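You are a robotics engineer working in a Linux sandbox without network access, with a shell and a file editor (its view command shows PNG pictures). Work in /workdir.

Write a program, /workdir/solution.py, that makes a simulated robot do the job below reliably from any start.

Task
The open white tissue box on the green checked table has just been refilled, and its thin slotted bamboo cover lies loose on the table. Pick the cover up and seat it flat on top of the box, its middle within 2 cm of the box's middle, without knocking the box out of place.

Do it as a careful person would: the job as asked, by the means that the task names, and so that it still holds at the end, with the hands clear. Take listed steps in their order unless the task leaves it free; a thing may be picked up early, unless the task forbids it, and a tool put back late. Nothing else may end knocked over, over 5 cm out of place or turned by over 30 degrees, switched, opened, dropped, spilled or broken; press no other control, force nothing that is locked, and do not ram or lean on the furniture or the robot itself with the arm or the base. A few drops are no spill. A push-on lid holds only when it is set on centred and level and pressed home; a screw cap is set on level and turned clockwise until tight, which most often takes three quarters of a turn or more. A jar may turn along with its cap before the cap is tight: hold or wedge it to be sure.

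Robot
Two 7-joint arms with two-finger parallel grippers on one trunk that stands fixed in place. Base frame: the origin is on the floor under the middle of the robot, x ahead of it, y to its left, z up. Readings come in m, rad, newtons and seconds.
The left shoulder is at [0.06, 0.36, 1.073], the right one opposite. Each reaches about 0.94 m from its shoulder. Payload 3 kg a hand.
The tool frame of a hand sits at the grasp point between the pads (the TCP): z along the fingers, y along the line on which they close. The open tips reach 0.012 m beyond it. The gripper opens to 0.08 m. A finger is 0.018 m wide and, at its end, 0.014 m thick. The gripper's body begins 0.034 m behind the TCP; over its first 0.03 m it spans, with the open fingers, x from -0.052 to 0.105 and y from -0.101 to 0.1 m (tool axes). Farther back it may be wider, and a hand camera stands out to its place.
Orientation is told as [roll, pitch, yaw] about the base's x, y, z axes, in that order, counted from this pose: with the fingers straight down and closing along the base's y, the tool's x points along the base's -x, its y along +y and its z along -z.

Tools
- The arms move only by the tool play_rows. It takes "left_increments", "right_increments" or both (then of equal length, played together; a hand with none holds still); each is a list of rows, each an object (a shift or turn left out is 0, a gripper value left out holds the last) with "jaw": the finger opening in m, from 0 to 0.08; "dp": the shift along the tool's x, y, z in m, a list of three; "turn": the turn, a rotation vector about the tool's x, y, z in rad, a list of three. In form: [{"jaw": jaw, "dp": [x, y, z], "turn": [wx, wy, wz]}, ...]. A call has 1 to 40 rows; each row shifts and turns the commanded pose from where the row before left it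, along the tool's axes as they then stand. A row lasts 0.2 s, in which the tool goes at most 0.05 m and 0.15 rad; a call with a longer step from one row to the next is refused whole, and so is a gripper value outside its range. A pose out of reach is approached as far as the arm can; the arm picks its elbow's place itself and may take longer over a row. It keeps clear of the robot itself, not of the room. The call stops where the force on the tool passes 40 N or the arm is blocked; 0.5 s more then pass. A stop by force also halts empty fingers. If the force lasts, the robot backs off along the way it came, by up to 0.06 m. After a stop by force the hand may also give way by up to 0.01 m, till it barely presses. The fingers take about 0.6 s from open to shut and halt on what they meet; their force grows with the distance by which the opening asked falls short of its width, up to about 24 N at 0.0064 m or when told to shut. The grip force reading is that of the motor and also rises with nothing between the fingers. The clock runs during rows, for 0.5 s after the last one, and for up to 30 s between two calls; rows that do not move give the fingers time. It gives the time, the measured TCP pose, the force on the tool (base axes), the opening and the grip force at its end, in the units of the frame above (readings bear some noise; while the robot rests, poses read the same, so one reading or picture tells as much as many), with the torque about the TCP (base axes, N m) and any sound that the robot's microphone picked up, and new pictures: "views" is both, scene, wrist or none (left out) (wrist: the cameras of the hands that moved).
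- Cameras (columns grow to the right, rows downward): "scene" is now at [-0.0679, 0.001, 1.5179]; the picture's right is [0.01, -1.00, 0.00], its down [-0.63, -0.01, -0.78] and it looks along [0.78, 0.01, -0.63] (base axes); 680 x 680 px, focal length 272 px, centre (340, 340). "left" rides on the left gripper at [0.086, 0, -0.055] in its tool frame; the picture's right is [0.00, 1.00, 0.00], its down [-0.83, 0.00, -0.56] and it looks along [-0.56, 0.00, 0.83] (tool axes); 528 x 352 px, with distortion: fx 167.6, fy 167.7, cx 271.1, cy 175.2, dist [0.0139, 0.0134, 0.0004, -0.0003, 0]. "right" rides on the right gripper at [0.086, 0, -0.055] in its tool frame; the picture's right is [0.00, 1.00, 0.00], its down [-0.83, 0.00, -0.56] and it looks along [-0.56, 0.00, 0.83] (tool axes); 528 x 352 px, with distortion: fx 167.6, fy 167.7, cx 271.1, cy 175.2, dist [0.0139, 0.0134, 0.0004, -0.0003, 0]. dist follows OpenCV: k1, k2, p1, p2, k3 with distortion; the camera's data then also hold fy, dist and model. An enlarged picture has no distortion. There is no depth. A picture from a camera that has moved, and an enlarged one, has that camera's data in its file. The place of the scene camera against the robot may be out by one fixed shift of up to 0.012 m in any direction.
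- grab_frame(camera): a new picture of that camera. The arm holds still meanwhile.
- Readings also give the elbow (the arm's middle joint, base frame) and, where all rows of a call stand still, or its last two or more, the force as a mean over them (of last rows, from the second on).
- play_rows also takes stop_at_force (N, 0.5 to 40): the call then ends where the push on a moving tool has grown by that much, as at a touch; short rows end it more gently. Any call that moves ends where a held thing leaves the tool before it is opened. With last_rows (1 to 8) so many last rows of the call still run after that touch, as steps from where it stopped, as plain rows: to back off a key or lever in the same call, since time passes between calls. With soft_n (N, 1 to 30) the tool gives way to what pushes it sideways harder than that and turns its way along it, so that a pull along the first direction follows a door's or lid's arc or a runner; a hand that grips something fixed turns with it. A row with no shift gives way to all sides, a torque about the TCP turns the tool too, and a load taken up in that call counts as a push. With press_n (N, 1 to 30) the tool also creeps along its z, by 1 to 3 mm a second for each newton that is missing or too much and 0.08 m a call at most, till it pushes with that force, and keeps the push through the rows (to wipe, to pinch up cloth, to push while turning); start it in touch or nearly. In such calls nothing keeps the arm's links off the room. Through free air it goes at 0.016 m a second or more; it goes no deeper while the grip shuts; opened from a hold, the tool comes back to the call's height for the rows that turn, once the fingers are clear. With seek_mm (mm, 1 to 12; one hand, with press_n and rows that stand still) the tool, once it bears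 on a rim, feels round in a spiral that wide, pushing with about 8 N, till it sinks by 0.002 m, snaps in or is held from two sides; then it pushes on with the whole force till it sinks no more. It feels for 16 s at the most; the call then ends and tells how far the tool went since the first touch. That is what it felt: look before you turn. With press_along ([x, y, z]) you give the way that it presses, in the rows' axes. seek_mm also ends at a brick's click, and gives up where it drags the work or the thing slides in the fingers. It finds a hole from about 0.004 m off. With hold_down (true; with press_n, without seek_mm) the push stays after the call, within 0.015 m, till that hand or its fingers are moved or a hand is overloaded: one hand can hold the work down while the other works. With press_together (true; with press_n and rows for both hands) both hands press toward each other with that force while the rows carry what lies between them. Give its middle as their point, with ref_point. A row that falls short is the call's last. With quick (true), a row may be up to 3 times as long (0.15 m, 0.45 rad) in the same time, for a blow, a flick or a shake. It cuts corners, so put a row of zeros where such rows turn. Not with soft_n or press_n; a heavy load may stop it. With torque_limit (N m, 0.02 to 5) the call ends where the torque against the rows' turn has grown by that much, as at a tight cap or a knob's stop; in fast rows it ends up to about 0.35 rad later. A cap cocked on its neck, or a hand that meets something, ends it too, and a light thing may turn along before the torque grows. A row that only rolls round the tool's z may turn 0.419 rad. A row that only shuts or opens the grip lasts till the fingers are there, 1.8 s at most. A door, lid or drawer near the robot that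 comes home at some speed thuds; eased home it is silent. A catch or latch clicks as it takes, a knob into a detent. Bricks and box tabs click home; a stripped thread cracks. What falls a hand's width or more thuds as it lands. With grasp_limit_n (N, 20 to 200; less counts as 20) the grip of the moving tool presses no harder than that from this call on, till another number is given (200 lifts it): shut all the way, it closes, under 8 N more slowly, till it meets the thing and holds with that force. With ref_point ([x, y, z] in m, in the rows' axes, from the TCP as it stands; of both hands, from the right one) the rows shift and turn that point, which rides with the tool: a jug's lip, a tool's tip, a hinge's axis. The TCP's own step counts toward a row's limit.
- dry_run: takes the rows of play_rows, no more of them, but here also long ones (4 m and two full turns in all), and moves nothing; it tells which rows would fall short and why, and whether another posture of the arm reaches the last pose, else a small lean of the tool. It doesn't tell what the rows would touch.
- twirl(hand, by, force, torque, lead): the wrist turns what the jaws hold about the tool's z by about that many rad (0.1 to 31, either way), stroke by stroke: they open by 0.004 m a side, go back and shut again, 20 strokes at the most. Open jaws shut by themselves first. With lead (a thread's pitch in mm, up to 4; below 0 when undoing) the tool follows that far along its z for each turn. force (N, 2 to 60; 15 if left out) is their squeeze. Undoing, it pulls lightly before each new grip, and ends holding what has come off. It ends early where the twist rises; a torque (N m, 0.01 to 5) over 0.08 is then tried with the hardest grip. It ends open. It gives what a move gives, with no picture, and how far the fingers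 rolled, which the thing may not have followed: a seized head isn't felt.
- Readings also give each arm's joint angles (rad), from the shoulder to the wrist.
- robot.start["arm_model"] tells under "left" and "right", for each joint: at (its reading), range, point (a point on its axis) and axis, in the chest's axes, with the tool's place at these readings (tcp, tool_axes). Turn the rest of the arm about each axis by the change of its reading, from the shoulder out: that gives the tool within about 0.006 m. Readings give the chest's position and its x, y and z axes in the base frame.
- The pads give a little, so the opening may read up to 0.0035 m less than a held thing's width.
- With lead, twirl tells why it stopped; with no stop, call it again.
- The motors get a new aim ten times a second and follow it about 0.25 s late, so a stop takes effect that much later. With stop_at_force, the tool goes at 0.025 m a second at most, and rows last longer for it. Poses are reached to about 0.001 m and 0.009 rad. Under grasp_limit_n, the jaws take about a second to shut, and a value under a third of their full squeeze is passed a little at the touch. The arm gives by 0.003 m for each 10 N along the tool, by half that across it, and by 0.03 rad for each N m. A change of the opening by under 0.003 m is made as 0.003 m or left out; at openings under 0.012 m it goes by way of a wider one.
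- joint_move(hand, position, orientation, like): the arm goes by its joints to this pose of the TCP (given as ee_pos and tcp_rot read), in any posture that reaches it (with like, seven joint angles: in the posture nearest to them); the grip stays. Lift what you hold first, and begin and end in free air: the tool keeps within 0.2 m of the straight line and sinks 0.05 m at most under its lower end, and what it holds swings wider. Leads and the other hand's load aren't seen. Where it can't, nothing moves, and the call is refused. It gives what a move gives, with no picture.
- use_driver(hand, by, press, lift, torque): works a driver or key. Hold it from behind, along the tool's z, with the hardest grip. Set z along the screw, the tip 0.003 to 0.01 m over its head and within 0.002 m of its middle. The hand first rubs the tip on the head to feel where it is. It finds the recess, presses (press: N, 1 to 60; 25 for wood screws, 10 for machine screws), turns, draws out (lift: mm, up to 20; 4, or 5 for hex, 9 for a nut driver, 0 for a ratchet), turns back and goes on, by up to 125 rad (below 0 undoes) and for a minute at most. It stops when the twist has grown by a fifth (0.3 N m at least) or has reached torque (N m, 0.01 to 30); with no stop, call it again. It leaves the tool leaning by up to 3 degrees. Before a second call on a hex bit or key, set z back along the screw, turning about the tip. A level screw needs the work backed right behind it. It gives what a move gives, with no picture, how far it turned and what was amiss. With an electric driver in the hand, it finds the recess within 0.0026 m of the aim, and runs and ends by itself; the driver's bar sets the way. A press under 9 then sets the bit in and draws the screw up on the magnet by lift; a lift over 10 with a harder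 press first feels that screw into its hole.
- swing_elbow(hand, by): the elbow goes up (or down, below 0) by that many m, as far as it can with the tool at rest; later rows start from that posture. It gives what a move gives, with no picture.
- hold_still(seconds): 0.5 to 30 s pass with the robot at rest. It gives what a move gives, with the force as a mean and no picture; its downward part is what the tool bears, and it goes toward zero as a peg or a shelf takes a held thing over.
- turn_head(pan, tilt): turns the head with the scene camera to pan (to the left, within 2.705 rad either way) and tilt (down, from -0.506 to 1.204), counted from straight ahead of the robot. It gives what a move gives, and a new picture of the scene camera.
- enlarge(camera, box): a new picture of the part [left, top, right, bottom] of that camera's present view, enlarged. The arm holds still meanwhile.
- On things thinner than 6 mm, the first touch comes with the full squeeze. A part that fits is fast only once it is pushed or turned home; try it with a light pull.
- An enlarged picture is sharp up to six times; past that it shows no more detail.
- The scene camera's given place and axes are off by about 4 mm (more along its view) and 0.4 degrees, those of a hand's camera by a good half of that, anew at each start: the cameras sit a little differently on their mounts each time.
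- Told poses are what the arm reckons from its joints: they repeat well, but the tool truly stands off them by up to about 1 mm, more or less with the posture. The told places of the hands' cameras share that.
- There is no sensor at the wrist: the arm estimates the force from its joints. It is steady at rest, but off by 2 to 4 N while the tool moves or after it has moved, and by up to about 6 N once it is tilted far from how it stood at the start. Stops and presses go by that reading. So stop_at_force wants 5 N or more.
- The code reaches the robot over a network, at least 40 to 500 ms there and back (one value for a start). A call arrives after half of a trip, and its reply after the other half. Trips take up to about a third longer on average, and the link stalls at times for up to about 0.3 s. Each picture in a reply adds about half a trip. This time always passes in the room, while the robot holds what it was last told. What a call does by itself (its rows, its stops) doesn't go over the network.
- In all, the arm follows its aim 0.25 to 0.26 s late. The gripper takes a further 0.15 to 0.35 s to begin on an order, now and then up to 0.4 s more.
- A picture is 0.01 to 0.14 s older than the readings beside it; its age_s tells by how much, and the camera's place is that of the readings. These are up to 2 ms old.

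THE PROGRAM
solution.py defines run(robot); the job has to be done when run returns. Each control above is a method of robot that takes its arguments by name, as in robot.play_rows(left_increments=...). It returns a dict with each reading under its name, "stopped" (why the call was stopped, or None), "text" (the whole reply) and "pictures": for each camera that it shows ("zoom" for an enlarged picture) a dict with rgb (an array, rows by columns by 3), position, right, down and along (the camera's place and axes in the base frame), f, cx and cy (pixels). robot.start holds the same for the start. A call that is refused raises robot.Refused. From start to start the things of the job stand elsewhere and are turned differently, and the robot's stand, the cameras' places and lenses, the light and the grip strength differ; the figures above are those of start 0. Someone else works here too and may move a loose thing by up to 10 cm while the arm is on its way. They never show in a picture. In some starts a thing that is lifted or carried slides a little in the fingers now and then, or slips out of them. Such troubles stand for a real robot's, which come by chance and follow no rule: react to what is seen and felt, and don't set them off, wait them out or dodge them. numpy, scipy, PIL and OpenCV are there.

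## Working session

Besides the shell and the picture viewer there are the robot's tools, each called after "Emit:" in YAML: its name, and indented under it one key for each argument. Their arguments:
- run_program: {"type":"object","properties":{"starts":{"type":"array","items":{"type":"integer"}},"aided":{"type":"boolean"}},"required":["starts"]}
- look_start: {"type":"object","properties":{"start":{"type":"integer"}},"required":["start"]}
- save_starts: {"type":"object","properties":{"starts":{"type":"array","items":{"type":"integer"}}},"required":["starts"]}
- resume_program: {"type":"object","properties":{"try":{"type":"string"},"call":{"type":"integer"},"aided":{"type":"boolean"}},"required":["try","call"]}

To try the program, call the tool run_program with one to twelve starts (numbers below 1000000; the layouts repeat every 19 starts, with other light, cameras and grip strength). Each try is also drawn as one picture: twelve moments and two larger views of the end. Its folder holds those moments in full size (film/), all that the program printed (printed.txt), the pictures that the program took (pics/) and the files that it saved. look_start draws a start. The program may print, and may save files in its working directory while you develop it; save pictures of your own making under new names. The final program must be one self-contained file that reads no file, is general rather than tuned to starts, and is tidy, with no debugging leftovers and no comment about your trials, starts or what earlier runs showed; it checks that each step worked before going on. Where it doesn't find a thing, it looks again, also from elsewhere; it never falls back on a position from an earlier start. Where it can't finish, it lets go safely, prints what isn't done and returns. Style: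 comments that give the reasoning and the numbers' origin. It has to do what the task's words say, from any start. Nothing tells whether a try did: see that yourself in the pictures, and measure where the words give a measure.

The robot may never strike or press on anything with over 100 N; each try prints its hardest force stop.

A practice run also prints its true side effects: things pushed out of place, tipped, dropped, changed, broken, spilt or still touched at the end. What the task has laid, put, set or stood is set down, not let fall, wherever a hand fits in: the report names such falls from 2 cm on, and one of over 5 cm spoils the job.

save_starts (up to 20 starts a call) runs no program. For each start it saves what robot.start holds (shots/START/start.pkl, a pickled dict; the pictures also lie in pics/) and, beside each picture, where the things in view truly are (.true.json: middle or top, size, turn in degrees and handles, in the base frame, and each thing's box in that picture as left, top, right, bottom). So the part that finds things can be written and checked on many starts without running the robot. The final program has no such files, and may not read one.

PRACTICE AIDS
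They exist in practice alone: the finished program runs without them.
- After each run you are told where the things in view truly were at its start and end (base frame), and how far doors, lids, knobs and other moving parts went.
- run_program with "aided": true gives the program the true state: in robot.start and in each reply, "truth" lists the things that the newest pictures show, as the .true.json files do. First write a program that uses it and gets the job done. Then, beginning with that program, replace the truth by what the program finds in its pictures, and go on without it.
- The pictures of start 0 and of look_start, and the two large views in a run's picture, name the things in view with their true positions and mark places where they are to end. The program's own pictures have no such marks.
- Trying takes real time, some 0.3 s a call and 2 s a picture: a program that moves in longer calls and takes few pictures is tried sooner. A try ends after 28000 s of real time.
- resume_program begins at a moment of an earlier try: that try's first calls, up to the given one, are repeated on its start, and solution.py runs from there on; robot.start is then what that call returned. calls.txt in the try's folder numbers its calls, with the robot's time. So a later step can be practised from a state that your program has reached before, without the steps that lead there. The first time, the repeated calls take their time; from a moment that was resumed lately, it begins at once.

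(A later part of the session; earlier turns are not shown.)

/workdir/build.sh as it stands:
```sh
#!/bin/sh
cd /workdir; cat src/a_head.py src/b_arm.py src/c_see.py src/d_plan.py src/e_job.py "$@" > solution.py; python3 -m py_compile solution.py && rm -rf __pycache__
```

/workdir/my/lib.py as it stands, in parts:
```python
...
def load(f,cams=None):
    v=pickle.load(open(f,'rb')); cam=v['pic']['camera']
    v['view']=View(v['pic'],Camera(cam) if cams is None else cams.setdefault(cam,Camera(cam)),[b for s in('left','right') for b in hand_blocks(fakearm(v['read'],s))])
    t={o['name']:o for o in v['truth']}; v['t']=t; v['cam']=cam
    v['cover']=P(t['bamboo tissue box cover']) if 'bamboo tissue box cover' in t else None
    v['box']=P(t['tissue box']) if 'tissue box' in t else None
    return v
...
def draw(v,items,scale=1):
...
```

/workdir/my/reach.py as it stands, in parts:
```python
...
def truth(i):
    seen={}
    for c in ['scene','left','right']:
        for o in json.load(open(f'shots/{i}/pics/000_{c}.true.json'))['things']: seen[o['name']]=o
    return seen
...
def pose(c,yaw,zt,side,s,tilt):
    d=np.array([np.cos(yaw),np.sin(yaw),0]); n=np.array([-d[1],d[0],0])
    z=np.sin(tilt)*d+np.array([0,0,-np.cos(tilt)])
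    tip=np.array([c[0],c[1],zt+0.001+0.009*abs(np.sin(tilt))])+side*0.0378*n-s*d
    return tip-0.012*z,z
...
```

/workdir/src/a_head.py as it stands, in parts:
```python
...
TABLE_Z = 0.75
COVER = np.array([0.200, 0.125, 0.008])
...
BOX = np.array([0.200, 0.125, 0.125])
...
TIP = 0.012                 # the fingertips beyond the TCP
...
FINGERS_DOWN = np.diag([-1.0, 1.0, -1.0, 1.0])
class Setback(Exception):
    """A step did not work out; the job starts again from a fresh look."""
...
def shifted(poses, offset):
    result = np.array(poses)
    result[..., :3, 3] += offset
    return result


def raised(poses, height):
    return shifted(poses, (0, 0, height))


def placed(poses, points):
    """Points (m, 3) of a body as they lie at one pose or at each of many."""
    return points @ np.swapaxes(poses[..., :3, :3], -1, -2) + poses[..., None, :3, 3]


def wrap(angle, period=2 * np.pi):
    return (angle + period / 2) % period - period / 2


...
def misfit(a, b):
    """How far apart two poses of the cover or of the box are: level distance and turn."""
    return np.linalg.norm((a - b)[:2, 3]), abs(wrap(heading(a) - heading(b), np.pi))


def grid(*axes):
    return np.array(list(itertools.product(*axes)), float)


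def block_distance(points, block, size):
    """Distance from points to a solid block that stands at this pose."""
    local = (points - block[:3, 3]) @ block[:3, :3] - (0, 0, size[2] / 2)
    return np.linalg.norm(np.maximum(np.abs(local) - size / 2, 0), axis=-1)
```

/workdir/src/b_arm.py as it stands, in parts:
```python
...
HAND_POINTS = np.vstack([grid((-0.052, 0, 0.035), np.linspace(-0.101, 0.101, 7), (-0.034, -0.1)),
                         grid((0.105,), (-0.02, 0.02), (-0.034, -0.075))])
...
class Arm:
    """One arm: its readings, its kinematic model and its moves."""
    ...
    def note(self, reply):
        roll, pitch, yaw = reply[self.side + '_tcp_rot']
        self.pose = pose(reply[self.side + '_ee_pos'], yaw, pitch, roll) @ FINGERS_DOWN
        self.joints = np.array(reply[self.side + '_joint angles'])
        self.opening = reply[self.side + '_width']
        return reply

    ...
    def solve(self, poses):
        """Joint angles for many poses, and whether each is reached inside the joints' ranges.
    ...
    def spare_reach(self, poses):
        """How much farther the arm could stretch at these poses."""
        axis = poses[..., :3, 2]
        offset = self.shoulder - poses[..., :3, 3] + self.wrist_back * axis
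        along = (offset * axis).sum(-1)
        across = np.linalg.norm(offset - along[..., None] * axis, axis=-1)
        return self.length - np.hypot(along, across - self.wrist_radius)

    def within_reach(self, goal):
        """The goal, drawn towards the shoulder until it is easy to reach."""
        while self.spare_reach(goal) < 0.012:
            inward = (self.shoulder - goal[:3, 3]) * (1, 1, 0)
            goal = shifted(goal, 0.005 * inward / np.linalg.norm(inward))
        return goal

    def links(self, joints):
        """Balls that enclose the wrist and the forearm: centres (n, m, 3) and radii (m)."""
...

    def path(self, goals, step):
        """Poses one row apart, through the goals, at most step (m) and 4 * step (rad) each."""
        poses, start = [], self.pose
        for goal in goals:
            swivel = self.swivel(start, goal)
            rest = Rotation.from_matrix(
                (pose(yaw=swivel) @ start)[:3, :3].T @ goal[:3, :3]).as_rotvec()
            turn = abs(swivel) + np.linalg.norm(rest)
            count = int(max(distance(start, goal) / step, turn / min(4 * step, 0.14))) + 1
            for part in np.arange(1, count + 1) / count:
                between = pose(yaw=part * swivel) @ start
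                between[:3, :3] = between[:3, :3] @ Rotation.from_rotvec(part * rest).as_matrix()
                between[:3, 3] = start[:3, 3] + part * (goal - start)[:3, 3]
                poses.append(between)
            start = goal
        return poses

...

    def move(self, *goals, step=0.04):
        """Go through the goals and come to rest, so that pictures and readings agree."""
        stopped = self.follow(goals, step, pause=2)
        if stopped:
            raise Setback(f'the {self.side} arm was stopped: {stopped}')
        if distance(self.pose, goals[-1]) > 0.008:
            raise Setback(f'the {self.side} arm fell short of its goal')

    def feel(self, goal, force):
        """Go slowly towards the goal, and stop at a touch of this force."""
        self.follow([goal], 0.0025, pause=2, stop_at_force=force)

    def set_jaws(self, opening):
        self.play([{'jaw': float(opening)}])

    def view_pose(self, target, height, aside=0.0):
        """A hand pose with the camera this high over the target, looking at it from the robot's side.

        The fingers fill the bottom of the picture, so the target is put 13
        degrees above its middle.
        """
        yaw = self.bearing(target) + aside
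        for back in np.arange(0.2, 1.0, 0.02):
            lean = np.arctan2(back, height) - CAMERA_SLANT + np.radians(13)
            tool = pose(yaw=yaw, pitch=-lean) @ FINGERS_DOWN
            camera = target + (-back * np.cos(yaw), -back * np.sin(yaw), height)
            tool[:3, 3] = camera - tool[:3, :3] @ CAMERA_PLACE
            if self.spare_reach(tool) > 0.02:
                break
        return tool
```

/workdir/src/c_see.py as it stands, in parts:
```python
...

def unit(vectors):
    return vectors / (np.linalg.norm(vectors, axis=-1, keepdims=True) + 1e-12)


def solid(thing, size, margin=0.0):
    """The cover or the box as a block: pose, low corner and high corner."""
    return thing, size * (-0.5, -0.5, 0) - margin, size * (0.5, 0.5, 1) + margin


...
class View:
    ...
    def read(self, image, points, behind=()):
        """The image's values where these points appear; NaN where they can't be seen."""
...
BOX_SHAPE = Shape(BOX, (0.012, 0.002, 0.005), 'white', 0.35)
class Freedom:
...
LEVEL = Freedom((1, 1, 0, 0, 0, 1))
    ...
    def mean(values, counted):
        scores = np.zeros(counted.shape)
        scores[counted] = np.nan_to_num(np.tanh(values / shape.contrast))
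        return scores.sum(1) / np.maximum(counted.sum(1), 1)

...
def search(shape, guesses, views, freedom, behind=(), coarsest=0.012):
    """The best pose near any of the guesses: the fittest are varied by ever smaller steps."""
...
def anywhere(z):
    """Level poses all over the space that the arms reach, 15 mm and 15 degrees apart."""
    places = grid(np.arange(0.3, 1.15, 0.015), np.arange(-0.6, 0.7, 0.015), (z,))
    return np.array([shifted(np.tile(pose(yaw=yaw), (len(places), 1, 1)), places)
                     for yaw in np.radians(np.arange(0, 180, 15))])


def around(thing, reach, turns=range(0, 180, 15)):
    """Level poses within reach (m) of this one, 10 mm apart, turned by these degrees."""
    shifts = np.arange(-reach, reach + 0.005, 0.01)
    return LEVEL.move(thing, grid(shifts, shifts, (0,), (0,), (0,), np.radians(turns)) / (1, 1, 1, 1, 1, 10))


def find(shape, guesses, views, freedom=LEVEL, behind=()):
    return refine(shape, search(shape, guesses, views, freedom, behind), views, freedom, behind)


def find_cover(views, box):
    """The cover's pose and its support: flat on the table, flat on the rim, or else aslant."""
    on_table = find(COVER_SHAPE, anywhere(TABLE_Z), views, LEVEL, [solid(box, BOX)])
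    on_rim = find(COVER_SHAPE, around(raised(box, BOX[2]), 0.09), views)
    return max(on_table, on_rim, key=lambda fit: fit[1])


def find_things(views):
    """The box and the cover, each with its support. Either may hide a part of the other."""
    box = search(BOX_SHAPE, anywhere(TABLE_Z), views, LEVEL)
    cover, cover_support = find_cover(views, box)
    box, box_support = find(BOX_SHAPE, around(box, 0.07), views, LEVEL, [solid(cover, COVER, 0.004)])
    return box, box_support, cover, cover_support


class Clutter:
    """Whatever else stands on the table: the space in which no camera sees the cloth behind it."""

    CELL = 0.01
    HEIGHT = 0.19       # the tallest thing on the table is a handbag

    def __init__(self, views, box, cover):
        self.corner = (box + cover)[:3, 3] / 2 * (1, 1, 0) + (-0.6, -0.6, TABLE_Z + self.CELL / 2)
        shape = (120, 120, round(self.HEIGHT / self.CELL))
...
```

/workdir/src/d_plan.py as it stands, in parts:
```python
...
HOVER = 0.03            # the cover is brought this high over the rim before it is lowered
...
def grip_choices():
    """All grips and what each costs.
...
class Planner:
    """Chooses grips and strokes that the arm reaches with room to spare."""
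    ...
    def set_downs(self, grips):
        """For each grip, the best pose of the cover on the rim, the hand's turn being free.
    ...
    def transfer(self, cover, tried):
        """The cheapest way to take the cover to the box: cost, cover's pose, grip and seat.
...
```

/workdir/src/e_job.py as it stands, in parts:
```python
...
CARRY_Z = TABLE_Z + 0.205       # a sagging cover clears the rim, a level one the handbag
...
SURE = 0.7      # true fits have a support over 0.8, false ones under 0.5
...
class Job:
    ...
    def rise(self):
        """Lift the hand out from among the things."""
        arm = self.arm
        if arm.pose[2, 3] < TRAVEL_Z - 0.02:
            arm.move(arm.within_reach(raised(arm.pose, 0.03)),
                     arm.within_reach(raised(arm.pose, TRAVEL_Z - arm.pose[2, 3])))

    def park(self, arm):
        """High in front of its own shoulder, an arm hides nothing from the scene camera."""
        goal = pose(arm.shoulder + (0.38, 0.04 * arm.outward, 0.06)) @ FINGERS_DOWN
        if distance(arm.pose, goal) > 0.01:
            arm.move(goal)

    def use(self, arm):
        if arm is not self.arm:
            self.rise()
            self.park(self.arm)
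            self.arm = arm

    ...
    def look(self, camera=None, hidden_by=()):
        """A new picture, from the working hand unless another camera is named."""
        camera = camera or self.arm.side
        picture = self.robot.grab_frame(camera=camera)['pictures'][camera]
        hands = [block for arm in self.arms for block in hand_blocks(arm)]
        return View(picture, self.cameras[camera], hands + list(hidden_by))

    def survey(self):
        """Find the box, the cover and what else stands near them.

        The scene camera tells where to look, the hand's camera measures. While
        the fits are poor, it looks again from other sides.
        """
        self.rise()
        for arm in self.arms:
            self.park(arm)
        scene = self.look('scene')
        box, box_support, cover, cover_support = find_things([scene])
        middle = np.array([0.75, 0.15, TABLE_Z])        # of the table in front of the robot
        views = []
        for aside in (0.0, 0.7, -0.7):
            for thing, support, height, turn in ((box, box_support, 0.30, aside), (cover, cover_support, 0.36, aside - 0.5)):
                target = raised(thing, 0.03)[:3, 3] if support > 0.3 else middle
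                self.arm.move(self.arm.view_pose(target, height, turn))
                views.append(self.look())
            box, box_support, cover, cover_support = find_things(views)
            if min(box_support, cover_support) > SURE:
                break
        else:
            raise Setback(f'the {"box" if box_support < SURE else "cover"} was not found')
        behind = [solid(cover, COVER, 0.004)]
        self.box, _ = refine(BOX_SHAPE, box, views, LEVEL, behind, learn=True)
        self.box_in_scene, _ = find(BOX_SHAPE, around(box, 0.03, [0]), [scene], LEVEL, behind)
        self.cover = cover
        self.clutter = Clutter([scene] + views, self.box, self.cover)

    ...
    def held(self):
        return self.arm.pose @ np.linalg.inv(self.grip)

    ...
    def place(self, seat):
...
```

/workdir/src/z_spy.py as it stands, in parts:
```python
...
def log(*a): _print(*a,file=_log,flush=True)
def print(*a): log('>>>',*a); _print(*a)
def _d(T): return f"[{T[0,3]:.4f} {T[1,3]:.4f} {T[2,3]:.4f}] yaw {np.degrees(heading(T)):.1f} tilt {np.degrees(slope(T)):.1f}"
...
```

```bash
cd /workdir; cat > my/moved.py <<'E'
import sys,pickle,time; sys.path.insert(0,'my')
exec(''.join(open(f'src/{n}.py').read() for n in ['a_head','b_arm','d_plan']))
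from reach import truth
class R: pass
def P(o): return pose([*o['centre'][:2],o['foot_top_z'][0]],np.radians(o['yaw']))
class Bag:
    def __init__(s,o): s.p=P(o); s.size=np.array(o['size'])
    def distance(s,pts): return block_distance(pts,s.p,s.size-[0.06,0.06,0.03])-0.03
np.set_printoptions(precision=3,suppress=True)
outl=np.vstack([grid(np.linspace(-.1,.1,21),(-.0625,.0625),(0.004,)),grid((-.1,.1),np.linspace(-.0625,.0625,13),(0.004,))])
for i in map(int,sys.argv[1:]):
    r=R(); r.start=pickle.load(open(f'shots/{i}/start.pkl','rb')); t=truth(i)
    box=P(t['tissue box']); bag=Bag(t['leather handbag']); pls=[Planner(Arm(r,s),box,bag) for s in('left','right')]
    g,_=grip_choices()
    for p in pls:
        sd=p.set_downs(g); p.set_downs=lambda g,sd=sd: sd
    c0=P(t['bamboo tissue box cover']); out=[]
    for d in (0.06,0.1):
        row=''
        for a in np.radians(np.arange(0,360,30)):
            c=shifted(c0,(d*np.cos(a),d*np.sin(a),0))
            pts=placed(c,outl)
            if block_distance(pts,box,BOX).min()<0.002 or bag.distance(pts).min()<0.002: row+='    . '; continue
            cost=pls[0].transfer(c,[])[0]
            if cost>6: cost=min(cost,pls[1].transfer(c,[])[0])
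            row+=f'{cost:5.1f} '
        print(f'{i:2d} {d:.2f}',row,flush=True)
E
(python3 my/moved.py 0 1 2 3 4 5 6 7 8 9 > /tmp/m1.txt &  python3 my/moved.py 10 11 12 13 14 15 16 17 18 > /tmp/m2.txt; wait) 2>&1 | tail; cat /tmp/m1.txt /tmp/m2.txt
```

```text
 0 0.06   1.5   3.8   3.9     .     .     .     .   1.2   1.2   1.2   1.2   1.2 
 0 0.10   1.2   3.9   3.9     .     .     .     .   1.2   1.2   1.2   1.2   1.2 
 1 0.06   3.3   3.3   3.3     .     .     .     .   3.3   3.3   3.3   3.3   3.3 
 1 0.10   4.9   3.5   3.3     .     .     .     .     .   3.3   3.5   4.2   4.2 
 2 0.06  15.4  17.2  17.2  17.2     .     .  14.8  14.8  12.0  10.9  10.4  13.6 
 2 0.10  13.8   inf  17.2     .     .     .     .  14.0  10.9  10.4  10.4  13.5 
 3 0.06   0.8   0.8   1.5   1.7   1.7   1.7   1.7   0.8   0.8   0.8   0.8   0.8 
 3 0.10   0.8   0.8   1.7   1.7     .     .   2.0   0.8   0.8   0.8   0.8   0.8 
 4 0.06   2.8   2.6   1.1   0.3   0.1   3.2     .     .     .     .     .   2.8 
 4 0.10   inf   1.3   0.3   0.3   0.1     .     .     .     .     .     .   inf 
 5 0.06   0.1   0.1   0.1   0.1   0.2   0.2   0.1   0.1   0.1     .     .     . 
 5 0.10   0.2   0.1   0.1   0.2   1.6     .   0.4   0.1   0.1     .     .     . 
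 6 0.06   1.0   1.0   1.0     .     .     .     .   1.3   1.0   1.0   1.0   1.0 
 6 0.10   1.0   1.0   1.2     .     .     .     .   1.0   1.0   1.0   1.0   1.0 
 7 0.06   3.2   2.6   1.6   0.4   0.1   2.2     .     .     .     .   5.0   3.4 
 7 0.10   inf   2.1   0.4   0.4   0.1   2.6     .     .     .     .     .   inf 
 8 0.06   0.2   0.2   0.2   0.2   0.2   0.2   0.2   0.2   0.2   0.2     .     . 
 8 0.10   0.3   0.2   0.2   0.2   1.1   1.1   0.2   0.2   0.2     .     .     . 
 9 0.06   0.9   0.9   0.9   1.8   1.8   1.8   1.8   1.6   0.9   0.9   0.9   0.9 
 9 0.10   0.9   0.9   0.9   1.8   1.8   1.8   1.8   1.2   0.9     .     .   0.9 
10 0.06   1.6   0.5   0.2   0.2   0.2   0.2   0.5     .     .     .   1.8   1.3 
10 0.10   1.4   0.6   0.2   0.2   0.2   0.2     .     .     .     .   5.1   2.9 
11 0.06   inf   5.0   1.2   1.0   0.9   0.9   1.3   3.2   3.2   4.2   inf   inf 
11 0.10   inf   inf   3.6   0.9   0.9   0.9     .     .     .     .   inf   inf 
12 0.06   4.4   4.4   8.3   6.7   4.3   4.2   5.2   7.5   4.4   4.4     .     . 
12 0.10     .   4.4   8.3   4.2   4.2   4.2   4.2   4.3   4.3     .     .     . 
13 0.06   0.6   1.0   3.0     .     .     .     .   0.6   0.6   0.6   0.6   0.6 
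13 0.10   0.6   1.1   3.6     .     .     .     .   0.6   0.6   0.6     .     . 
14 0.06   2.6   2.6   2.6   2.6   2.6   2.6   2.6   2.6   2.6   2.6   2.6   2.6 
14 0.10   2.6   2.6   2.6   2.6   2.9   2.9   2.9   2.6   2.6   2.6   2.6   2.6 
15 0.06   0.1   0.1   1.3     .     .     .     .   0.1   0.1   0.1   0.1   0.1 
15 0.10   0.1   0.1     .     .     .     .     .   0.1   0.1     .     .     . 
16 0.06   1.5   1.5   1.5     .     .     .     .   1.6   1.5   1.8   2.2   1.9 
16 0.10   1.4   1.5   1.5     .     .     .     .   1.5   1.5   2.1     .     . 
17 0.06   1.7   1.7   1.7   2.1   2.4   1.7   1.7   1.7   1.7   1.7   1.7   1.7 
17 0.10     .   1.7   2.5   2.6   2.6   2.0   1.7   1.7   1.7   1.7     .     . 
18 0.06   3.2   6.6   9.0   3.4   3.4   3.4   3.4   3.0   3.0   3.0   3.0   3.0 
18 0.10   3.0   4.2  10.1   3.4   3.4   3.4   3.4   3.0   3.0   3.0     .     . 
```

```bash
cd /workdir; cat > /tmp/r.py <<'E'
import sys,pickle,time; sys.path.insert(0,'my')
exec(''.join(open(f'src/{n}.py').read() for n in ['a_head','b_arm','d_plan']))
class R: pass
r=R(); r.start=pickle.load(open(f'shots/11/start.pkl','rb'))
a=Arm(r,'left'); print(a.length,a.wrist_back,a.wrist_radius,a.shoulder)
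for off in (0,20,45):
  for lean in (0,20,30,35,40,45,50):
    for d in np.arange(1.2,0.5,-0.002):
        t=pose(yaw=np.radians(off),pitch=-np.radians(lean))@FINGERS_DOWN
        t[:3,3]=np.array([0.06+d,0.36,0.753])-t[:3,:3]@(-0.009,0,TIP)
        if a.spare_reach(t)>0.01: break
    j,ok=a.solve(t[None]); c,rad=a.links(j)
    print(off,lean,round(d,3),ok,j.round(2),'hand z',(placed(t,HAND_POINTS)[:,2].min()-0.75).round(3),'links',((c[0,:,2]-rad).min()-.75).round(3))
E
python3 /tmp/r.py; grep -rn "friction\|mass" shots/11/*.json shots/11/pics/*.true.json 2>/dev/null | head -3; python3 -c "
import json;print(json.dumps(json.load(open('/workdir/shots/11/pics/000_scene.true.json')),indent=0)[:1500])" 2>/dev/null || ls shots/11 shots/11/pics
```

```text
0.7194090535928884 0.20700643000102886 0.08803912156274822 [0.059756 0.360124 1.073   ]
0 0 0.798 [ True] [[-0.    1.27  0.01  0.82 -0.01  1.06  0.  ]] hand z 0.049 links 0.09
0 20 0.858 [ True] [[-0.01  1.33  0.01  0.83 -0.02  0.64  0.01]] hand z 0.007 links 0.078
0 30 0.878 [ True] [[-0.01  1.37  0.01  0.83 -0.02  0.42  0.01]] hand z -0.014 links 0.066
0 35 0.886 [ True] [[-0.01  1.41  0.01  0.81 -0.03  0.31  0.01]] hand z -0.025 links 0.059
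0 40 0.89 [ True] [[-0.01  1.43  0.01  0.82 -0.03  0.19  0.02]] hand z -0.035 links 0.048
0 45 0.892 [ True] [[-0.01  1.46  0.01  0.82 -0.03  0.08  0.02]] hand z -0.045 links 0.029
0 50 0.892 [ True] [[-0.01  1.49  0.    0.81 -0.04 -0.03  0.03]] hand z -0.055 links 0.009
20 0 0.798 [ True] [[-0.    1.27  0.01  0.81 -0.01  1.06  0.36]] hand z 0.049 links 0.09
20 20 0.854 [ True] [[ 0.04  1.33 -0.04  0.82 -0.14  0.67  0.48]] hand z 0.007 links 0.078
20 30 0.874 [ True] [[ 0.07  1.38 -0.11  0.81 -0.22  0.49  0.59]] hand z -0.014 links 0.066
20 35 0.88 [ True] [[ 0.09  1.39 -0.16  0.82 -0.26  0.39  0.67]] hand z -0.025 links 0.056
20 40 0.886 [ True] [[ 0.12  1.43 -0.23  0.8  -0.3   0.3   0.76]] hand z -0.035 links 0.036
20 45 0.888 [ True] [[ 0.16  1.45 -0.34  0.81 -0.34  0.21  0.89]] hand z -0.045 links 0.016
20 50 0.89 [ True] [[ 0.2   1.5  -0.47  0.8  -0.36  0.13  1.03]] hand z -0.055 links -0.002
45 0 0.796 [ True] [[ 0.    1.27  0.01  0.81 -0.01  1.06  0.8 ]] hand z 0.049 links 0.09
45 20 0.838 [ True] [[ 0.09  1.32 -0.08  0.8  -0.25  0.8   1.02]] hand z 0.007 links 0.078
45 30 0.852 [ True] [[ 0.14  1.35 -0.16  0.8  -0.4   0.69  1.18]] hand z -0.014 links 0.066
45 35 0.858 [ True] [[ 0.16  1.38 -0.21  0.79 -0.47  0.66  1.27]] hand z -0.025 links 0.059
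45 40 0.862 [ True] [[ 0.19  1.39 -0.25  0.79 -0.56  0.62  1.38]] hand z -0.035 links 0.051
45 45 0.866 [ True] [[ 0.21  1.42 -0.3   0.77 -0.64  0.6   1.49]] hand z -0.045 links 0.038
45 50 0.868 [ True] [[ 0.23  1.44 -0.35  0.76 -0.74  0.59  1.61]] hand z -0.055 links 0.027
{
"time_s": 0.0,
"things": [
{
"name": "bamboo tissue box cover",
"centre": [
0.894,
0.201,
0.754
],
"size": [
0.2,
0.125,
0.008
],
"yaw": -45.0,
"tilt": 0,
"foot_top_z": [
0.75,
0.758
],
"box": [
297,
315,
348,
349
]
},
{
"name": "tissue box",
"centre": [
0.839,
-0.01,
0.812
],
"size": [
0.2,
0.125,
0.125
],
"yaw": -45.0,
"tilt": 0,
"foot_top_z": [
0.75,
0.875
],
"box": [
348,
303,
409,
363
]
},
{
"name": "leather handbag",
"centre": [
0.518,
0.489,
0.837
],
"size": [
0.288,
0.169,
0.175
],
"yaw": 52.0,
"tilt": 0,
"foot_top_z": [
0.75,
0.925
],
"box": [
182,
344,
253,
420
]
}
]
}
```

```bash
cd /workdir; grep "v49\|v5[0-9]" runs/007_start21/log.txt | cut -c1-60; cat > /tmp/d.py <<'E'
import sys; sys.path.insert(0,'my')
exec(open('my/lib.py').read())
ims=[]
for n in range(50,56):
    v=load(f'runs/007_start21/v{n}.pkl'); ims.append(draw(v,[(BOX_SHAPE,v['box'],(0,0,255))]))
cv2.imwrite('/tmp/o.png',np.vstack([np.hstack(ims[:3]),np.hstack(ims[3:])]))
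E
python3 /tmp/d.py
```

```text
  v49 call 157 t=359.1 survey scene [('cover', [0.878, -0.02
  v50 call 159 t=365.4 survey left [('cover', [0.878, -0.024
  v51 call 161 t=368.8 survey left [('cover', [0.878, -0.024
  v52 call 163 t=376.2 survey left [('cover', [0.878, -0.024
  v53 call 165 t=379.8 survey left [('cover', [0.878, -0.024
  v54 call 167 t=389.5 survey left [('cover', [0.878, -0.024
  v55 call 169 t=393.1 survey left [('cover', [0.878, -0.024
  v56 call 178 t=428.1 survey scene [('cover', [0.925, -0.07
  v57 call 180 t=434.5 survey left [('cover', [0.925, -0.079
  v58 call 182 t=438.0 survey left [('cover', [0.925, -0.079
```

View /tmp/o.png

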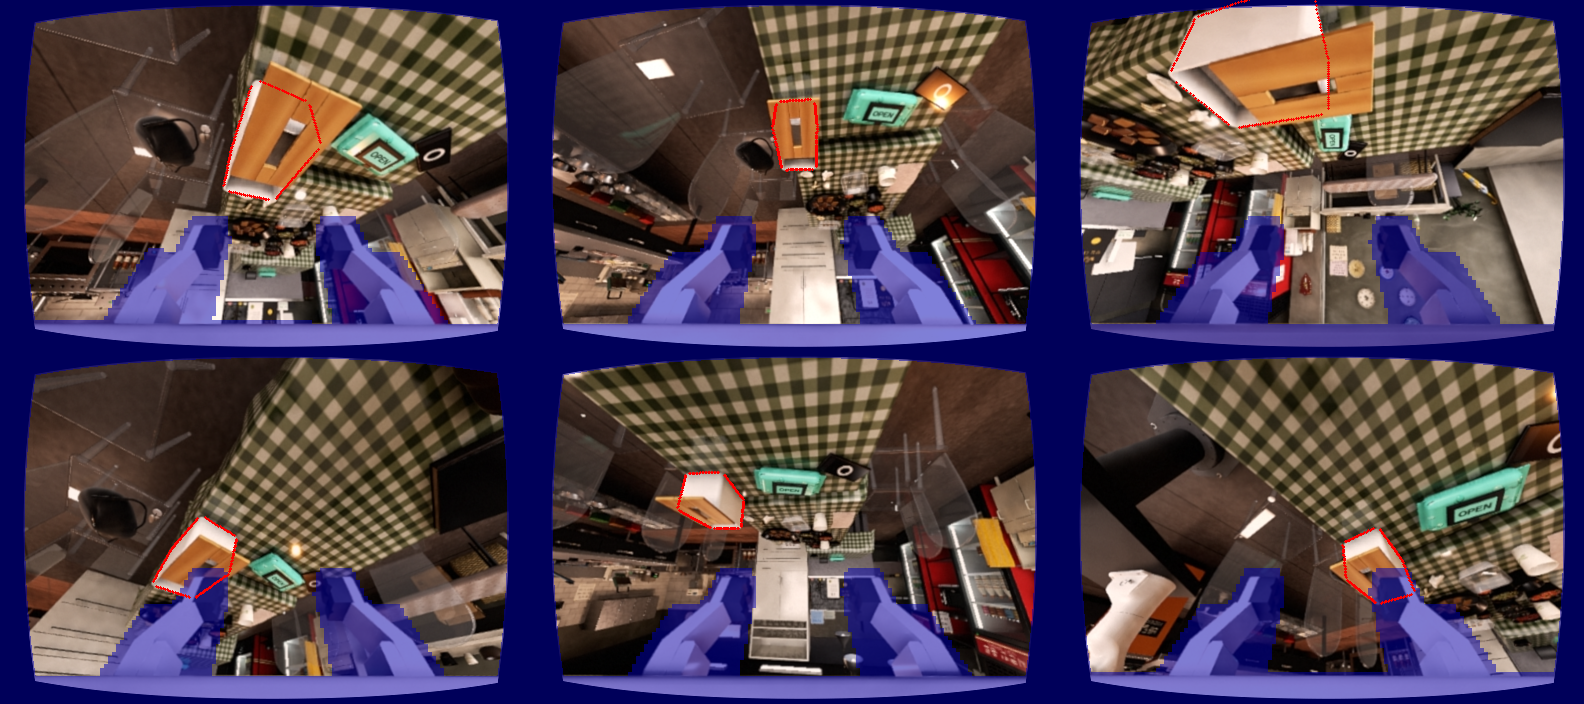

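```bash
cd /workdir; python3 - <<'E'
import re
def sub(f,a,b):
    s=open(f).read(); assert s.count(a)==1,(f,a,s.count(a)); open(f,'w').write(s.replace(a,b))
B='src/b_arm.py'; C='src/c_see.py'; E='src/e_job.py'; A='src/a_head.py'
sub(C,'''def unit(vectors):
    return vectors / (np.linalg.norm(vectors, axis=-1, keepdims=True) + 1e-12)


''','')
sub(A,'''def wrap(angle''','''def unit(vectors):
    return vectors / (np.linalg.norm(vectors, axis=-1, keepdims=True) + 1e-12)


def wrap(angle''')
sub(B,'''    def within_reach(self, goal):
        """The goal, drawn towards the shoulder until it is easy to reach."""
        while self.spare_reach(goal) < 0.012:
            inward = (self.shoulder - goal[:3, 3]) * (1, 1, 0)
            goal = shifted(goal, 0.005 * inward / np.linalg.norm(inward))
        return goal
''','''    def within_reach(self, poses, spare=0.012):
        """The poses, drawn towards the shoulder until the arm has this much to spare."""
        for _ in range(6):
            lack = np.maximum(spare - self.spare_reach(poses), 0)
            inward = unit((self.shoulder - poses[..., :3, 3]) * (1, 1, 0))
            poses = shifted(poses, lack[..., None] * inward)
        return poses
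''')
s=open(B).read()
i=s.index('    def path(self'); j=s.index('    def move(self')
s=s[:i]+'''    def path(self, start, goal, step):
        """Poses from start to goal, one row apart: at most step (m) and 4 * step (rad).

        A leaning hand reaches less far while it swings round, so the way bends inward there.
        """
        swivel = self.swivel(start, goal)
        rest = Rotation.from_matrix((pose(yaw=swivel) @ start)[:3, :3].T @ goal[:3, :3]).as_rotvec()
        turn = abs(swivel) + np.linalg.norm(rest)
        spare = min(0.012, self.spare_reach(start), self.spare_reach(goal))
        for count in itertools.count(int(turn / min(4 * step, 0.14)) + 1):
            parts = np.linspace(0, 1, count + 1)
            poses = np.array([pose(yaw=part * swivel) @ start for part in parts])
            poses[:, :3, :3] = poses[:, :3, :3] @ Rotation.from_rotvec(np.outer(parts, rest)).as_matrix()
            poses[:, :3, 3] = start[:3, 3] + np.outer(parts, (goal - start)[:3, 3])
            poses = self.within_reach(poses, spare)
            if np.linalg.norm(np.diff(poses[:, :3, 3], axis=0), axis=1).max() <= step:
                return list(poses)

    def play(self, rows, **options):
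        """Returns why the rows were stopped, or None."""
        return self.note(self.robot.play_rows(**{self.side + '_increments': rows}, **options))['stopped']

    def follow(self, goals, step, **options):
        """Go through the goals and come to rest, so that pictures and readings agree.

        Returns why the arm did not get there, or None.
        """
        poses = [self.pose]
        for goal in goals:
            poses += self.path(poses[-1], goal, step)[1:]
        poses += [poses[-1]] * 2
        for first in range(0, len(poses) - 1, 40):      # a call takes 40 rows
            part = np.array(poses[first:first + 41])
            rows = [{'dp': change[:3, 3].tolist(),
                     'turn': Rotation.from_matrix(change[:3, :3]).as_rotvec().tolist()}
                    for change in np.linalg.inv(part[:-1]) @ part[1:]]
            stopped = self.play(rows, **options)
            if stopped or distance(self.pose, part[-1]) > 0.008:
                return stopped or 'it fell short of its goal'
        return None

'''+s[j:]
open(B,'w').write(s)
sub(B,'''        """Go through the goals and come to rest, so that pictures and readings agree."""
        stopped = self.follow(goals, step, pause=2)
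        if stopped:
            raise Setback(f'the {self.side} arm was stopped: {stopped}')
        if distance(self.pose, goals[-1]) > 0.008:
            raise Setback(f'the {self.side} arm fell short of its goal')
''','''        trouble = self.follow(goals, step)
        if trouble:
            raise Setback(f'a move of the {self.side} arm ended early ({trouble})')
''')
sub(B,"self.follow([goal], 0.0025, pause=2, stop_at_force=force)","self.follow([goal], 0.0025, stop_at_force=force)")
sub(B,'''    def view_pose(''','''    def raise_elbow(self):
        """The elbow creeps sideways over many moves, which the third joint shows."""
        if abs(self.joints[2]) > 0.25:
            self.note(self.robot.swing_elbow(hand=self.side, by=0.2))

    def view_pose(''')
sub(E,'''            arm.move(goal)

    def use''','''            arm.move(goal)
            arm.raise_elbow()

    def use''')
E
cat > src/z_exp.py <<'E'


import pickle
np.set_printoptions(precision=3,suppress=True,linewidth=200)
def run(robot):
    arm=Arm(robot,'left')
    print(arm.joints)
    for k in range(2):
        r=arm.note(robot.swing_elbow(hand='left',by=0.2)); print(r['text'])
E
./build.sh src/z_exp.py
```

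```text
(no output)
```

Emit:
resume_program:
  try: "007_start11"
  call: 70

```text
start 11: the program ran to its end; ended at 163 s after 2 calls; force stops 0; side effects: none; picture: runs/009_start11/film.png
truly, at the start (base frame, m): bamboo tissue box cover middle [0.894, 0.201, 0.754], turned -45.0 degrees; tissue box middle [0.839, -0.01, 0.812], turned -45.0 degrees; leather handbag middle [0.518, 0.489, 0.837], turned 52.0 degrees
truly, at the end (base frame, m): bamboo tissue box cover middle [0.95, 0.273, 0.754], turned -43.0 degrees; tissue box middle [0.839, -0.01, 0.812], turned -45.0 degrees; leather handbag middle [0.518, 0.489, 0.837], turned 52.0 degrees
truly, parts that move: wipe pack lid turns from 0 (shut) to 150 (open) degrees: -0 at the start, -0 to -0 on the way, -0 at the end; menu cover turns from 0 (shut) to 175 (open) degrees: -0 at the start, -0 to -0 on the way, -0 at the end
[-1.422 -1.148  0.906  2.379  0.819  1.67  -0.822]
time_s: 161.5
left_ee_pos: [0.4388, 0.3911, 1.1336]
left_tcp_rot: [-0.014, -0.004, 0.021]
left_contact_force: [-0.1, 0.2, -1.8]
left_torque: [-0.08, 0.13, -0.13]
left_width: 0.062
left_grip_force: 0.1
left_joint angles: [-0.222, -0.567, 0.113, 2.457, 0.079, 1.248, -0.129]
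left_elbow: [-0.0361, 0.3291, 1.3839]
left hand out of reach, approached as far as the arm can: row 1
right_ee_pos: [0.4396, -0.4, 1.1331]
right_tcp_rot: [0.0, 0.0, 0.0]
right_contact_force: [1.2, -0.8, 0.7]
right_torque: [0.0, 0.03, 0.06]
right_width: 0.08
right_grip_force: 0.1
right_joint angles: [0.079, -0.562, -0.155, 2.45, -0.087, 1.25, -0.026]
right_elbow: [-0.0379, -0.38, 1.3839]
chest position: [-0.0001, 0.0002, 1.073]
chest axes: [[1.0, 0.0, 0.0], [0.0, 1.0, -0.0001], [0.0, 0.0001, 1.0]]
head pan, tilt: [0.131, 0.691]
time_s: 162.5
left_ee_pos: [0.4388, 0.391, 1.1336]
left_tcp_rot: [-0.014, -0.004, 0.021]
left_contact_force: [0.1, 0.2, -1.7]
left_torque: [-0.08, 0.14, -0.11]
left_width: 0.062
left_grip_force: 0.0
left_joint angles: [-0.223, -0.567, 0.115, 2.457, 0.079, 1.248, -0.131]
left_elbow: [-0.0361, 0.3291, 1.3839]
left hand out of reach, approached as far as the arm can: row 1
right_ee_pos: [0.4396, -0.4, 1.1331]
right_tcp_rot: [0.0, 0.0, 0.0]
right_contact_force: [1.2, -0.9, 0.7]
right_torque: [0.02, 0.01, 0.05]
right_width: 0.08
right_grip_force: 0.0
right_joint angles: [0.079, -0.562, -0.155, 2.45, -0.087, 1.25, -0.026]
right_elbow: [-0.0379, -0.38, 1.3839]
chest position: [-0.0001, 0.0001, 1.073]
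chest axes: [[1.0, 0.0, 0.0], [0.0, 1.0, 0.0], [0.0, 0.0, 1.0]]
head pan, tilt: [0.131, 0.691]
```

```bash
cd /workdir; python3 - <<'E'
def sub(f,a,b):
    s=open(f).read(); assert s.count(a)==1,(f,a,s.count(a)); open(f,'w').write(s.replace(a,b))
B='src/b_arm.py'; E='src/e_job.py'
sub(B,'''    def raise_elbow(self):
        """The elbow creeps sideways over many moves, which the third joint shows."""
        if abs(self.joints[2]) > 0.25:
            self.note(self.robot.swing_elbow(hand=self.side, by=0.2))
''','''    def park(self):
        """High in front of its own shoulder, the arm hides nothing from the scene camera."""
        goal = pose(self.shoulder + (0.38, 0.04 * self.outward, 0.06)) @ FINGERS_DOWN
        if distance(self.pose, goal) > 0.01:
            self.move(goal)
        # Over many moves the elbow creeps sideways. It is on top with the twisting joints at zero.
        if abs(self.joints[2]) > 0.25:
            self.note(self.robot.joint_move(
                hand=self.side, position=goal[:3, 3].tolist(), orientation=[0, 0, 0],
                like=(self.joints * (0, 1, 0, 1, 0, 1, 0)).tolist()))
''')
sub(E,'''    def park(self, arm):
        """High in front of its own shoulder, an arm hides nothing from the scene camera."""
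        goal = pose(arm.shoulder + (0.38, 0.04 * arm.outward, 0.06)) @ FINGERS_DOWN
        if distance(arm.pose, goal) > 0.01:
            arm.move(goal)
            arm.raise_elbow()

''','')
sub(E,"self.park(self.arm)","self.arm.park()")
sub(E,"self.park(arm)","arm.park()")
E
cat > src/z_exp.py <<'E'


import pickle
np.set_printoptions(precision=3,suppress=True,linewidth=200)
def run(robot):
    arm=Arm(robot,'left')
    print(arm.joints)
    arm.park(); print(arm.joints,arm.pose)
    arm.move(shifted(arm.pose,(0.1,0,0))); print(arm.joints,arm.pose)
E
./build.sh src/z_exp.py
```

```text
(no output)
```

Emit:
resume_program:
  try: "007_start11"
  call: 70

```text
start 11: the program ran to its end; ended at 165 s after 2 calls; force stops 0; side effects: none; picture: runs/010_start11/film.png
truly, at the start (base frame, m): bamboo tissue box cover middle [0.894, 0.201, 0.754], turned -45.0 degrees; tissue box middle [0.839, -0.01, 0.812], turned -45.0 degrees; leather handbag middle [0.518, 0.489, 0.837], turned 52.0 degrees
truly, at the end (base frame, m): bamboo tissue box cover middle [0.95, 0.273, 0.754], turned -43.0 degrees; tissue box middle [0.839, -0.01, 0.812], turned -45.0 degrees; leather handbag middle [0.518, 0.489, 0.837], turned 52.0 degrees
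[-1.422 -1.148  0.906  2.379  0.819  1.67  -0.822]
[ 0.522 -0.651 -0.517  2.442 -0.318  1.297  0.188] [[-1.    -0.004  0.002  0.44 ]
 [-0.004  1.     0.002  0.4  ]
 [-0.002  0.002 -1.     1.133]
 [ 0.     0.     0.     1.   ]]
[ 0.606 -0.3   -0.623  2.171 -0.187  1.22   0.072] [[-1.    -0.004  0.004  0.54 ]
 [-0.004  1.     0.002  0.4  ]
 [-0.004  0.002 -1.     1.133]
 [ 0.     0.     0.     1.   ]]
```

```bash
cd /workdir; python3 - <<'E'
def sub(f,a,b):
    s=open(f).read(); assert s.count(a)==1,(f,a,s.count(a)); open(f,'w').write(s.replace(a,b))
B='src/b_arm.py'
sub(B,"It is on top with the twisting joints at zero.","It is on top with the joints in mid-range.")
sub(B,"like=(self.joints * (0, 1, 0, 1, 0, 1, 0)).tolist()))","like=self.limits[:6].mean(1).tolist() + [0]))")
E
./build.sh src/z_exp.py
```

```text
(no output)
```

Emit:
resume_program:
  try: "007_start11"
  call: 70

```text
start 11: the program ran to its end; ended at 163 s after 2 calls; force stops 0; side effects: none; picture: runs/011_start11/film.png
truly, at the start (base frame, m): bamboo tissue box cover middle [0.894, 0.201, 0.754], turned -45.0 degrees; tissue box middle [0.839, -0.01, 0.812], turned -45.0 degrees; leather handbag middle [0.518, 0.489, 0.837], turned 52.0 degrees
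truly, at the end (base frame, m): bamboo tissue box cover middle [0.95, 0.273, 0.754], turned -43.0 degrees; tissue box middle [0.839, -0.01, 0.812], turned -45.0 degrees; leather handbag middle [0.518, 0.489, 0.837], turned 52.0 degrees
[-1.422 -1.148  0.906  2.379  0.819  1.67  -0.822]
[-0.613 -0.613  0.424  2.443  0.25   1.279 -0.333] [[-1.     0.    -0.002  0.44 ]
 [ 0.     1.     0.     0.4  ]
 [ 0.002  0.    -1.     1.133]
 [ 0.     0.     0.     1.   ]]
[-0.656 -0.278  0.524  2.169  0.147  1.22  -0.202] [[-1.     0.002 -0.002  0.54 ]
 [ 0.002  1.    -0.002  0.4  ]
 [ 0.002 -0.002 -1.     1.133]
 [ 0.     0.     0.     1.   ]]
```

```bash
cd /workdir; cat > src/z_exp.py <<'E'


import pickle
np.set_printoptions(precision=4,suppress=True,linewidth=200)
def run(robot):
    arm=Arm(robot,'left')
    print(arm.joints)
    p=arm.pose
    r=arm.note(robot.swing_elbow(hand='left',by=0.2)); print(arm.joints,arm.pose, r['stopped'])
    print(arm.follow([p],0.04)); print(arm.joints,arm.pose)
    print(arm.follow([shifted(p,(0.1,0,0))],0.04)); print(arm.joints,arm.pose)
E
./build.sh src/z_exp.py
```

```text
(no output)
```

Emit:
resume_program:
  try: "007_start11"
  call: 70

```text
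start 11: the program ran to its end; ended at 165 s after 3 calls; force stops 0; side effects: none; picture: runs/012_start11/film.png
truly, at the start (base frame, m): bamboo tissue box cover middle [0.894, 0.201, 0.754], turned -45.0 degrees; tissue box middle [0.839, -0.01, 0.812], turned -45.0 degrees; leather handbag middle [0.518, 0.489, 0.837], turned 52.0 degrees
truly, at the end (base frame, m): bamboo tissue box cover middle [0.95, 0.273, 0.754], turned -43.0 degrees; tissue box middle [0.839, -0.01, 0.812], turned -45.0 degrees; leather handbag middle [0.518, 0.489, 0.837], turned 52.0 degrees
[-1.422 -1.148  0.906  2.379  0.819  1.67  -0.822]
[-0.222 -0.567  0.113  2.457  0.079  1.248 -0.129] [[-0.9998 -0.0209  0.0043  0.4388]
 [-0.021   0.9997 -0.0139  0.3911]
 [-0.004  -0.014  -0.9999  1.1336]
 [ 0.      0.      0.      1.    ]] None
None
[-0.223 -0.567  0.113  2.457  0.079  1.248 -0.131] [[-0.9998 -0.0209  0.0043  0.4388]
 [-0.021   0.9997 -0.0139  0.3914]
 [-0.004  -0.014  -0.9999  1.1336]
 [ 0.      0.      0.      1.    ]]
None
[-0.225 -0.248  0.141  2.18   0.052  1.204 -0.086] [[-0.9998 -0.0209  0.0043  0.5391]
 [-0.021   0.9997 -0.0139  0.3916]
 [-0.004  -0.014  -0.9999  1.1331]
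 [ 0.      0.      0.      1.    ]]
```

```bash
cd /workdir; python3 - <<'E'
def sub(f,a,b):
    s=open(f).read(); assert s.count(a)==1,(f,a,s.count(a)); open(f,'w').write(s.replace(a,b))
B='src/b_arm.py'; C='src/c_see.py'; E='src/e_job.py'
sub(B,'''        # Over many moves the elbow creeps sideways. It is on top with the joints in mid-range.
        if abs(self.joints[2]) > 0.25:
            self.note(self.robot.joint_move(
                hand=self.side, position=goal[:3, 3].tolist(), orientation=[0, 0, 0],
                like=self.limits[:6].mean(1).tolist() + [0]))
''','''        # Over many moves the elbow creeps sideways, which twists the upper arm.
        if abs(self.joints[2]) > 0.25:
            self.note(self.robot.swing_elbow(hand=self.side, by=0.2))
''')
s=open(C).read()
i=s.index('def find_things'); j=s.index('class Clutter')
s=s[:i]+'''def find_things(views, box=None):
    """The box and the cover, each with its support. Either may hide a part of the other."""
    if box is None:
        box = search(BOX_SHAPE, anywhere(TABLE_Z), views, LEVEL)
    cover, cover_support = find_cover(views, box)
    box_fit = find(BOX_SHAPE, around(box, 0.07), views, LEVEL, [solid(cover, COVER, 0.004)])
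    return box_fit, (cover, cover_support)


'''+s[j:]
open(C,'w').write(s)
s=open(E).read()
i=s.index("        box, box_support, cover, cover_support = find_things([scene])"); j=s.index("        behind = [solid(cover, COVER, 0.004)]")
s=s[:i]+'''        rough = find_things([scene])
        middle = np.array([0.75, 0.15, TABLE_Z])        # of the table in front of the robot
        views = []
        for aside in (0.0, 0.7, -0.7):
            for (thing, support), height, turn in zip(rough, (0.30, 0.36), (aside, aside - 0.5)):
                target = placed(thing, np.array([[0, 0, 0.03]]))[0] if support > 0.3 else middle
                self.arm.move(self.arm.view_pose(target, height, turn))
                views.append(self.look())
            fits = find_things(views, rough[0][0] if rough[0][1] > SURE else None)
            (box, box_support), (cover, cover_support) = fits
            if min(box_support, cover_support) > SURE:
                break
            rough = [max(pair, key=lambda fit: fit[1]) for pair in zip(rough, fits)]
        else:
            raise Setback(f'the {"box" if box_support < SURE else "cover"} was not found')
'''+s[j:]
s=s.replace("target = placed(thing, np.array([[0, 0, 0.03]]))[0] if","target = raised(thing, 0.03)[:3, 3] if")
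open(E,'w').write(s)
sub('src/z_spy.py',"""f"box {_d(r[0])} {r[1]:.2f} cover {_d(r[2])} {r[3]:.2f}\"""","""f"box {_d(r[0][0])} {r[0][1]:.2f} cover {_d(r[1][0])} {r[1][1]:.2f}\"""")
E
cat > src/z_drop.py <<'E'


# development only: let the cover fall on purpose near the box, then look at it from three sides
_carry=Job.carry_over
def _drop(self,place):
    arm=self.arm; rng=np.random.default_rng(int(abs(self.robot.start['pictures']['scene']['rgb'][:50].astype(int).sum())))
    over=raised(place@self.grip,HOVER)
    arm.move(arm.within_reach(raised(arm.pose,max(0,CARRY_Z-self.held()[2,3]))),step=0.025)
    path=arm.path(arm.pose,arm.within_reach(raised(over,CARRY_Z-HOVER-place[2,3])),0.004)
    d=np.array([misfit(p@np.linalg.inv(self.grip),self.box)[0] for p in path]); want=rng.uniform(0.04,0.16)
    arm.move(path[int(np.argmin(abs(d-want)))],step=0.025)
    log('DROP at',want,_d(self.held()),'in box frame',(self.held()-self.box)[:3,3]@self.box[:3,:3],np.degrees(misfit(self.held(),self.box)[1]))
    arm.set_jaws(0.056); self.grip=None
    Job.carry_over=_carry
    if ONLY_LOOK:
        self.rise(); arm.park(); self.look('scene')
        mid=self.box[:3,3]+(0,0,0.03); c=raised(path[int(np.argmin(abs(d-want)))],0)[:3,3]*(1,1,0)+(0,0,0.78)
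        for aside in (0,0.7,-0.7):
            for t,h,a in((mid,.3,aside),(c,.36,aside-.5)):
                arm.move(arm.view_pose(t,h,a)); self.look()
        raise SystemExit
    raise Setback('dropped on purpose')
Job.carry_over=_drop
ONLY_LOOK=True
_run=run
def run(robot):
    try: _run(robot)
    except SystemExit: pass
E
./build.sh src/z_spy.py src/z_drop.py; sed -i 's/(o\[.name.\]\[-5:\],o\[.centre.\],o\[.yaw.\],o\[.tilt.\])/(o["name"][-5:],o["centre"],o["yaw"],o["tilt"])/' /dev/null
```

```text
sed: couldn't edit /dev/null: not a regular file
```

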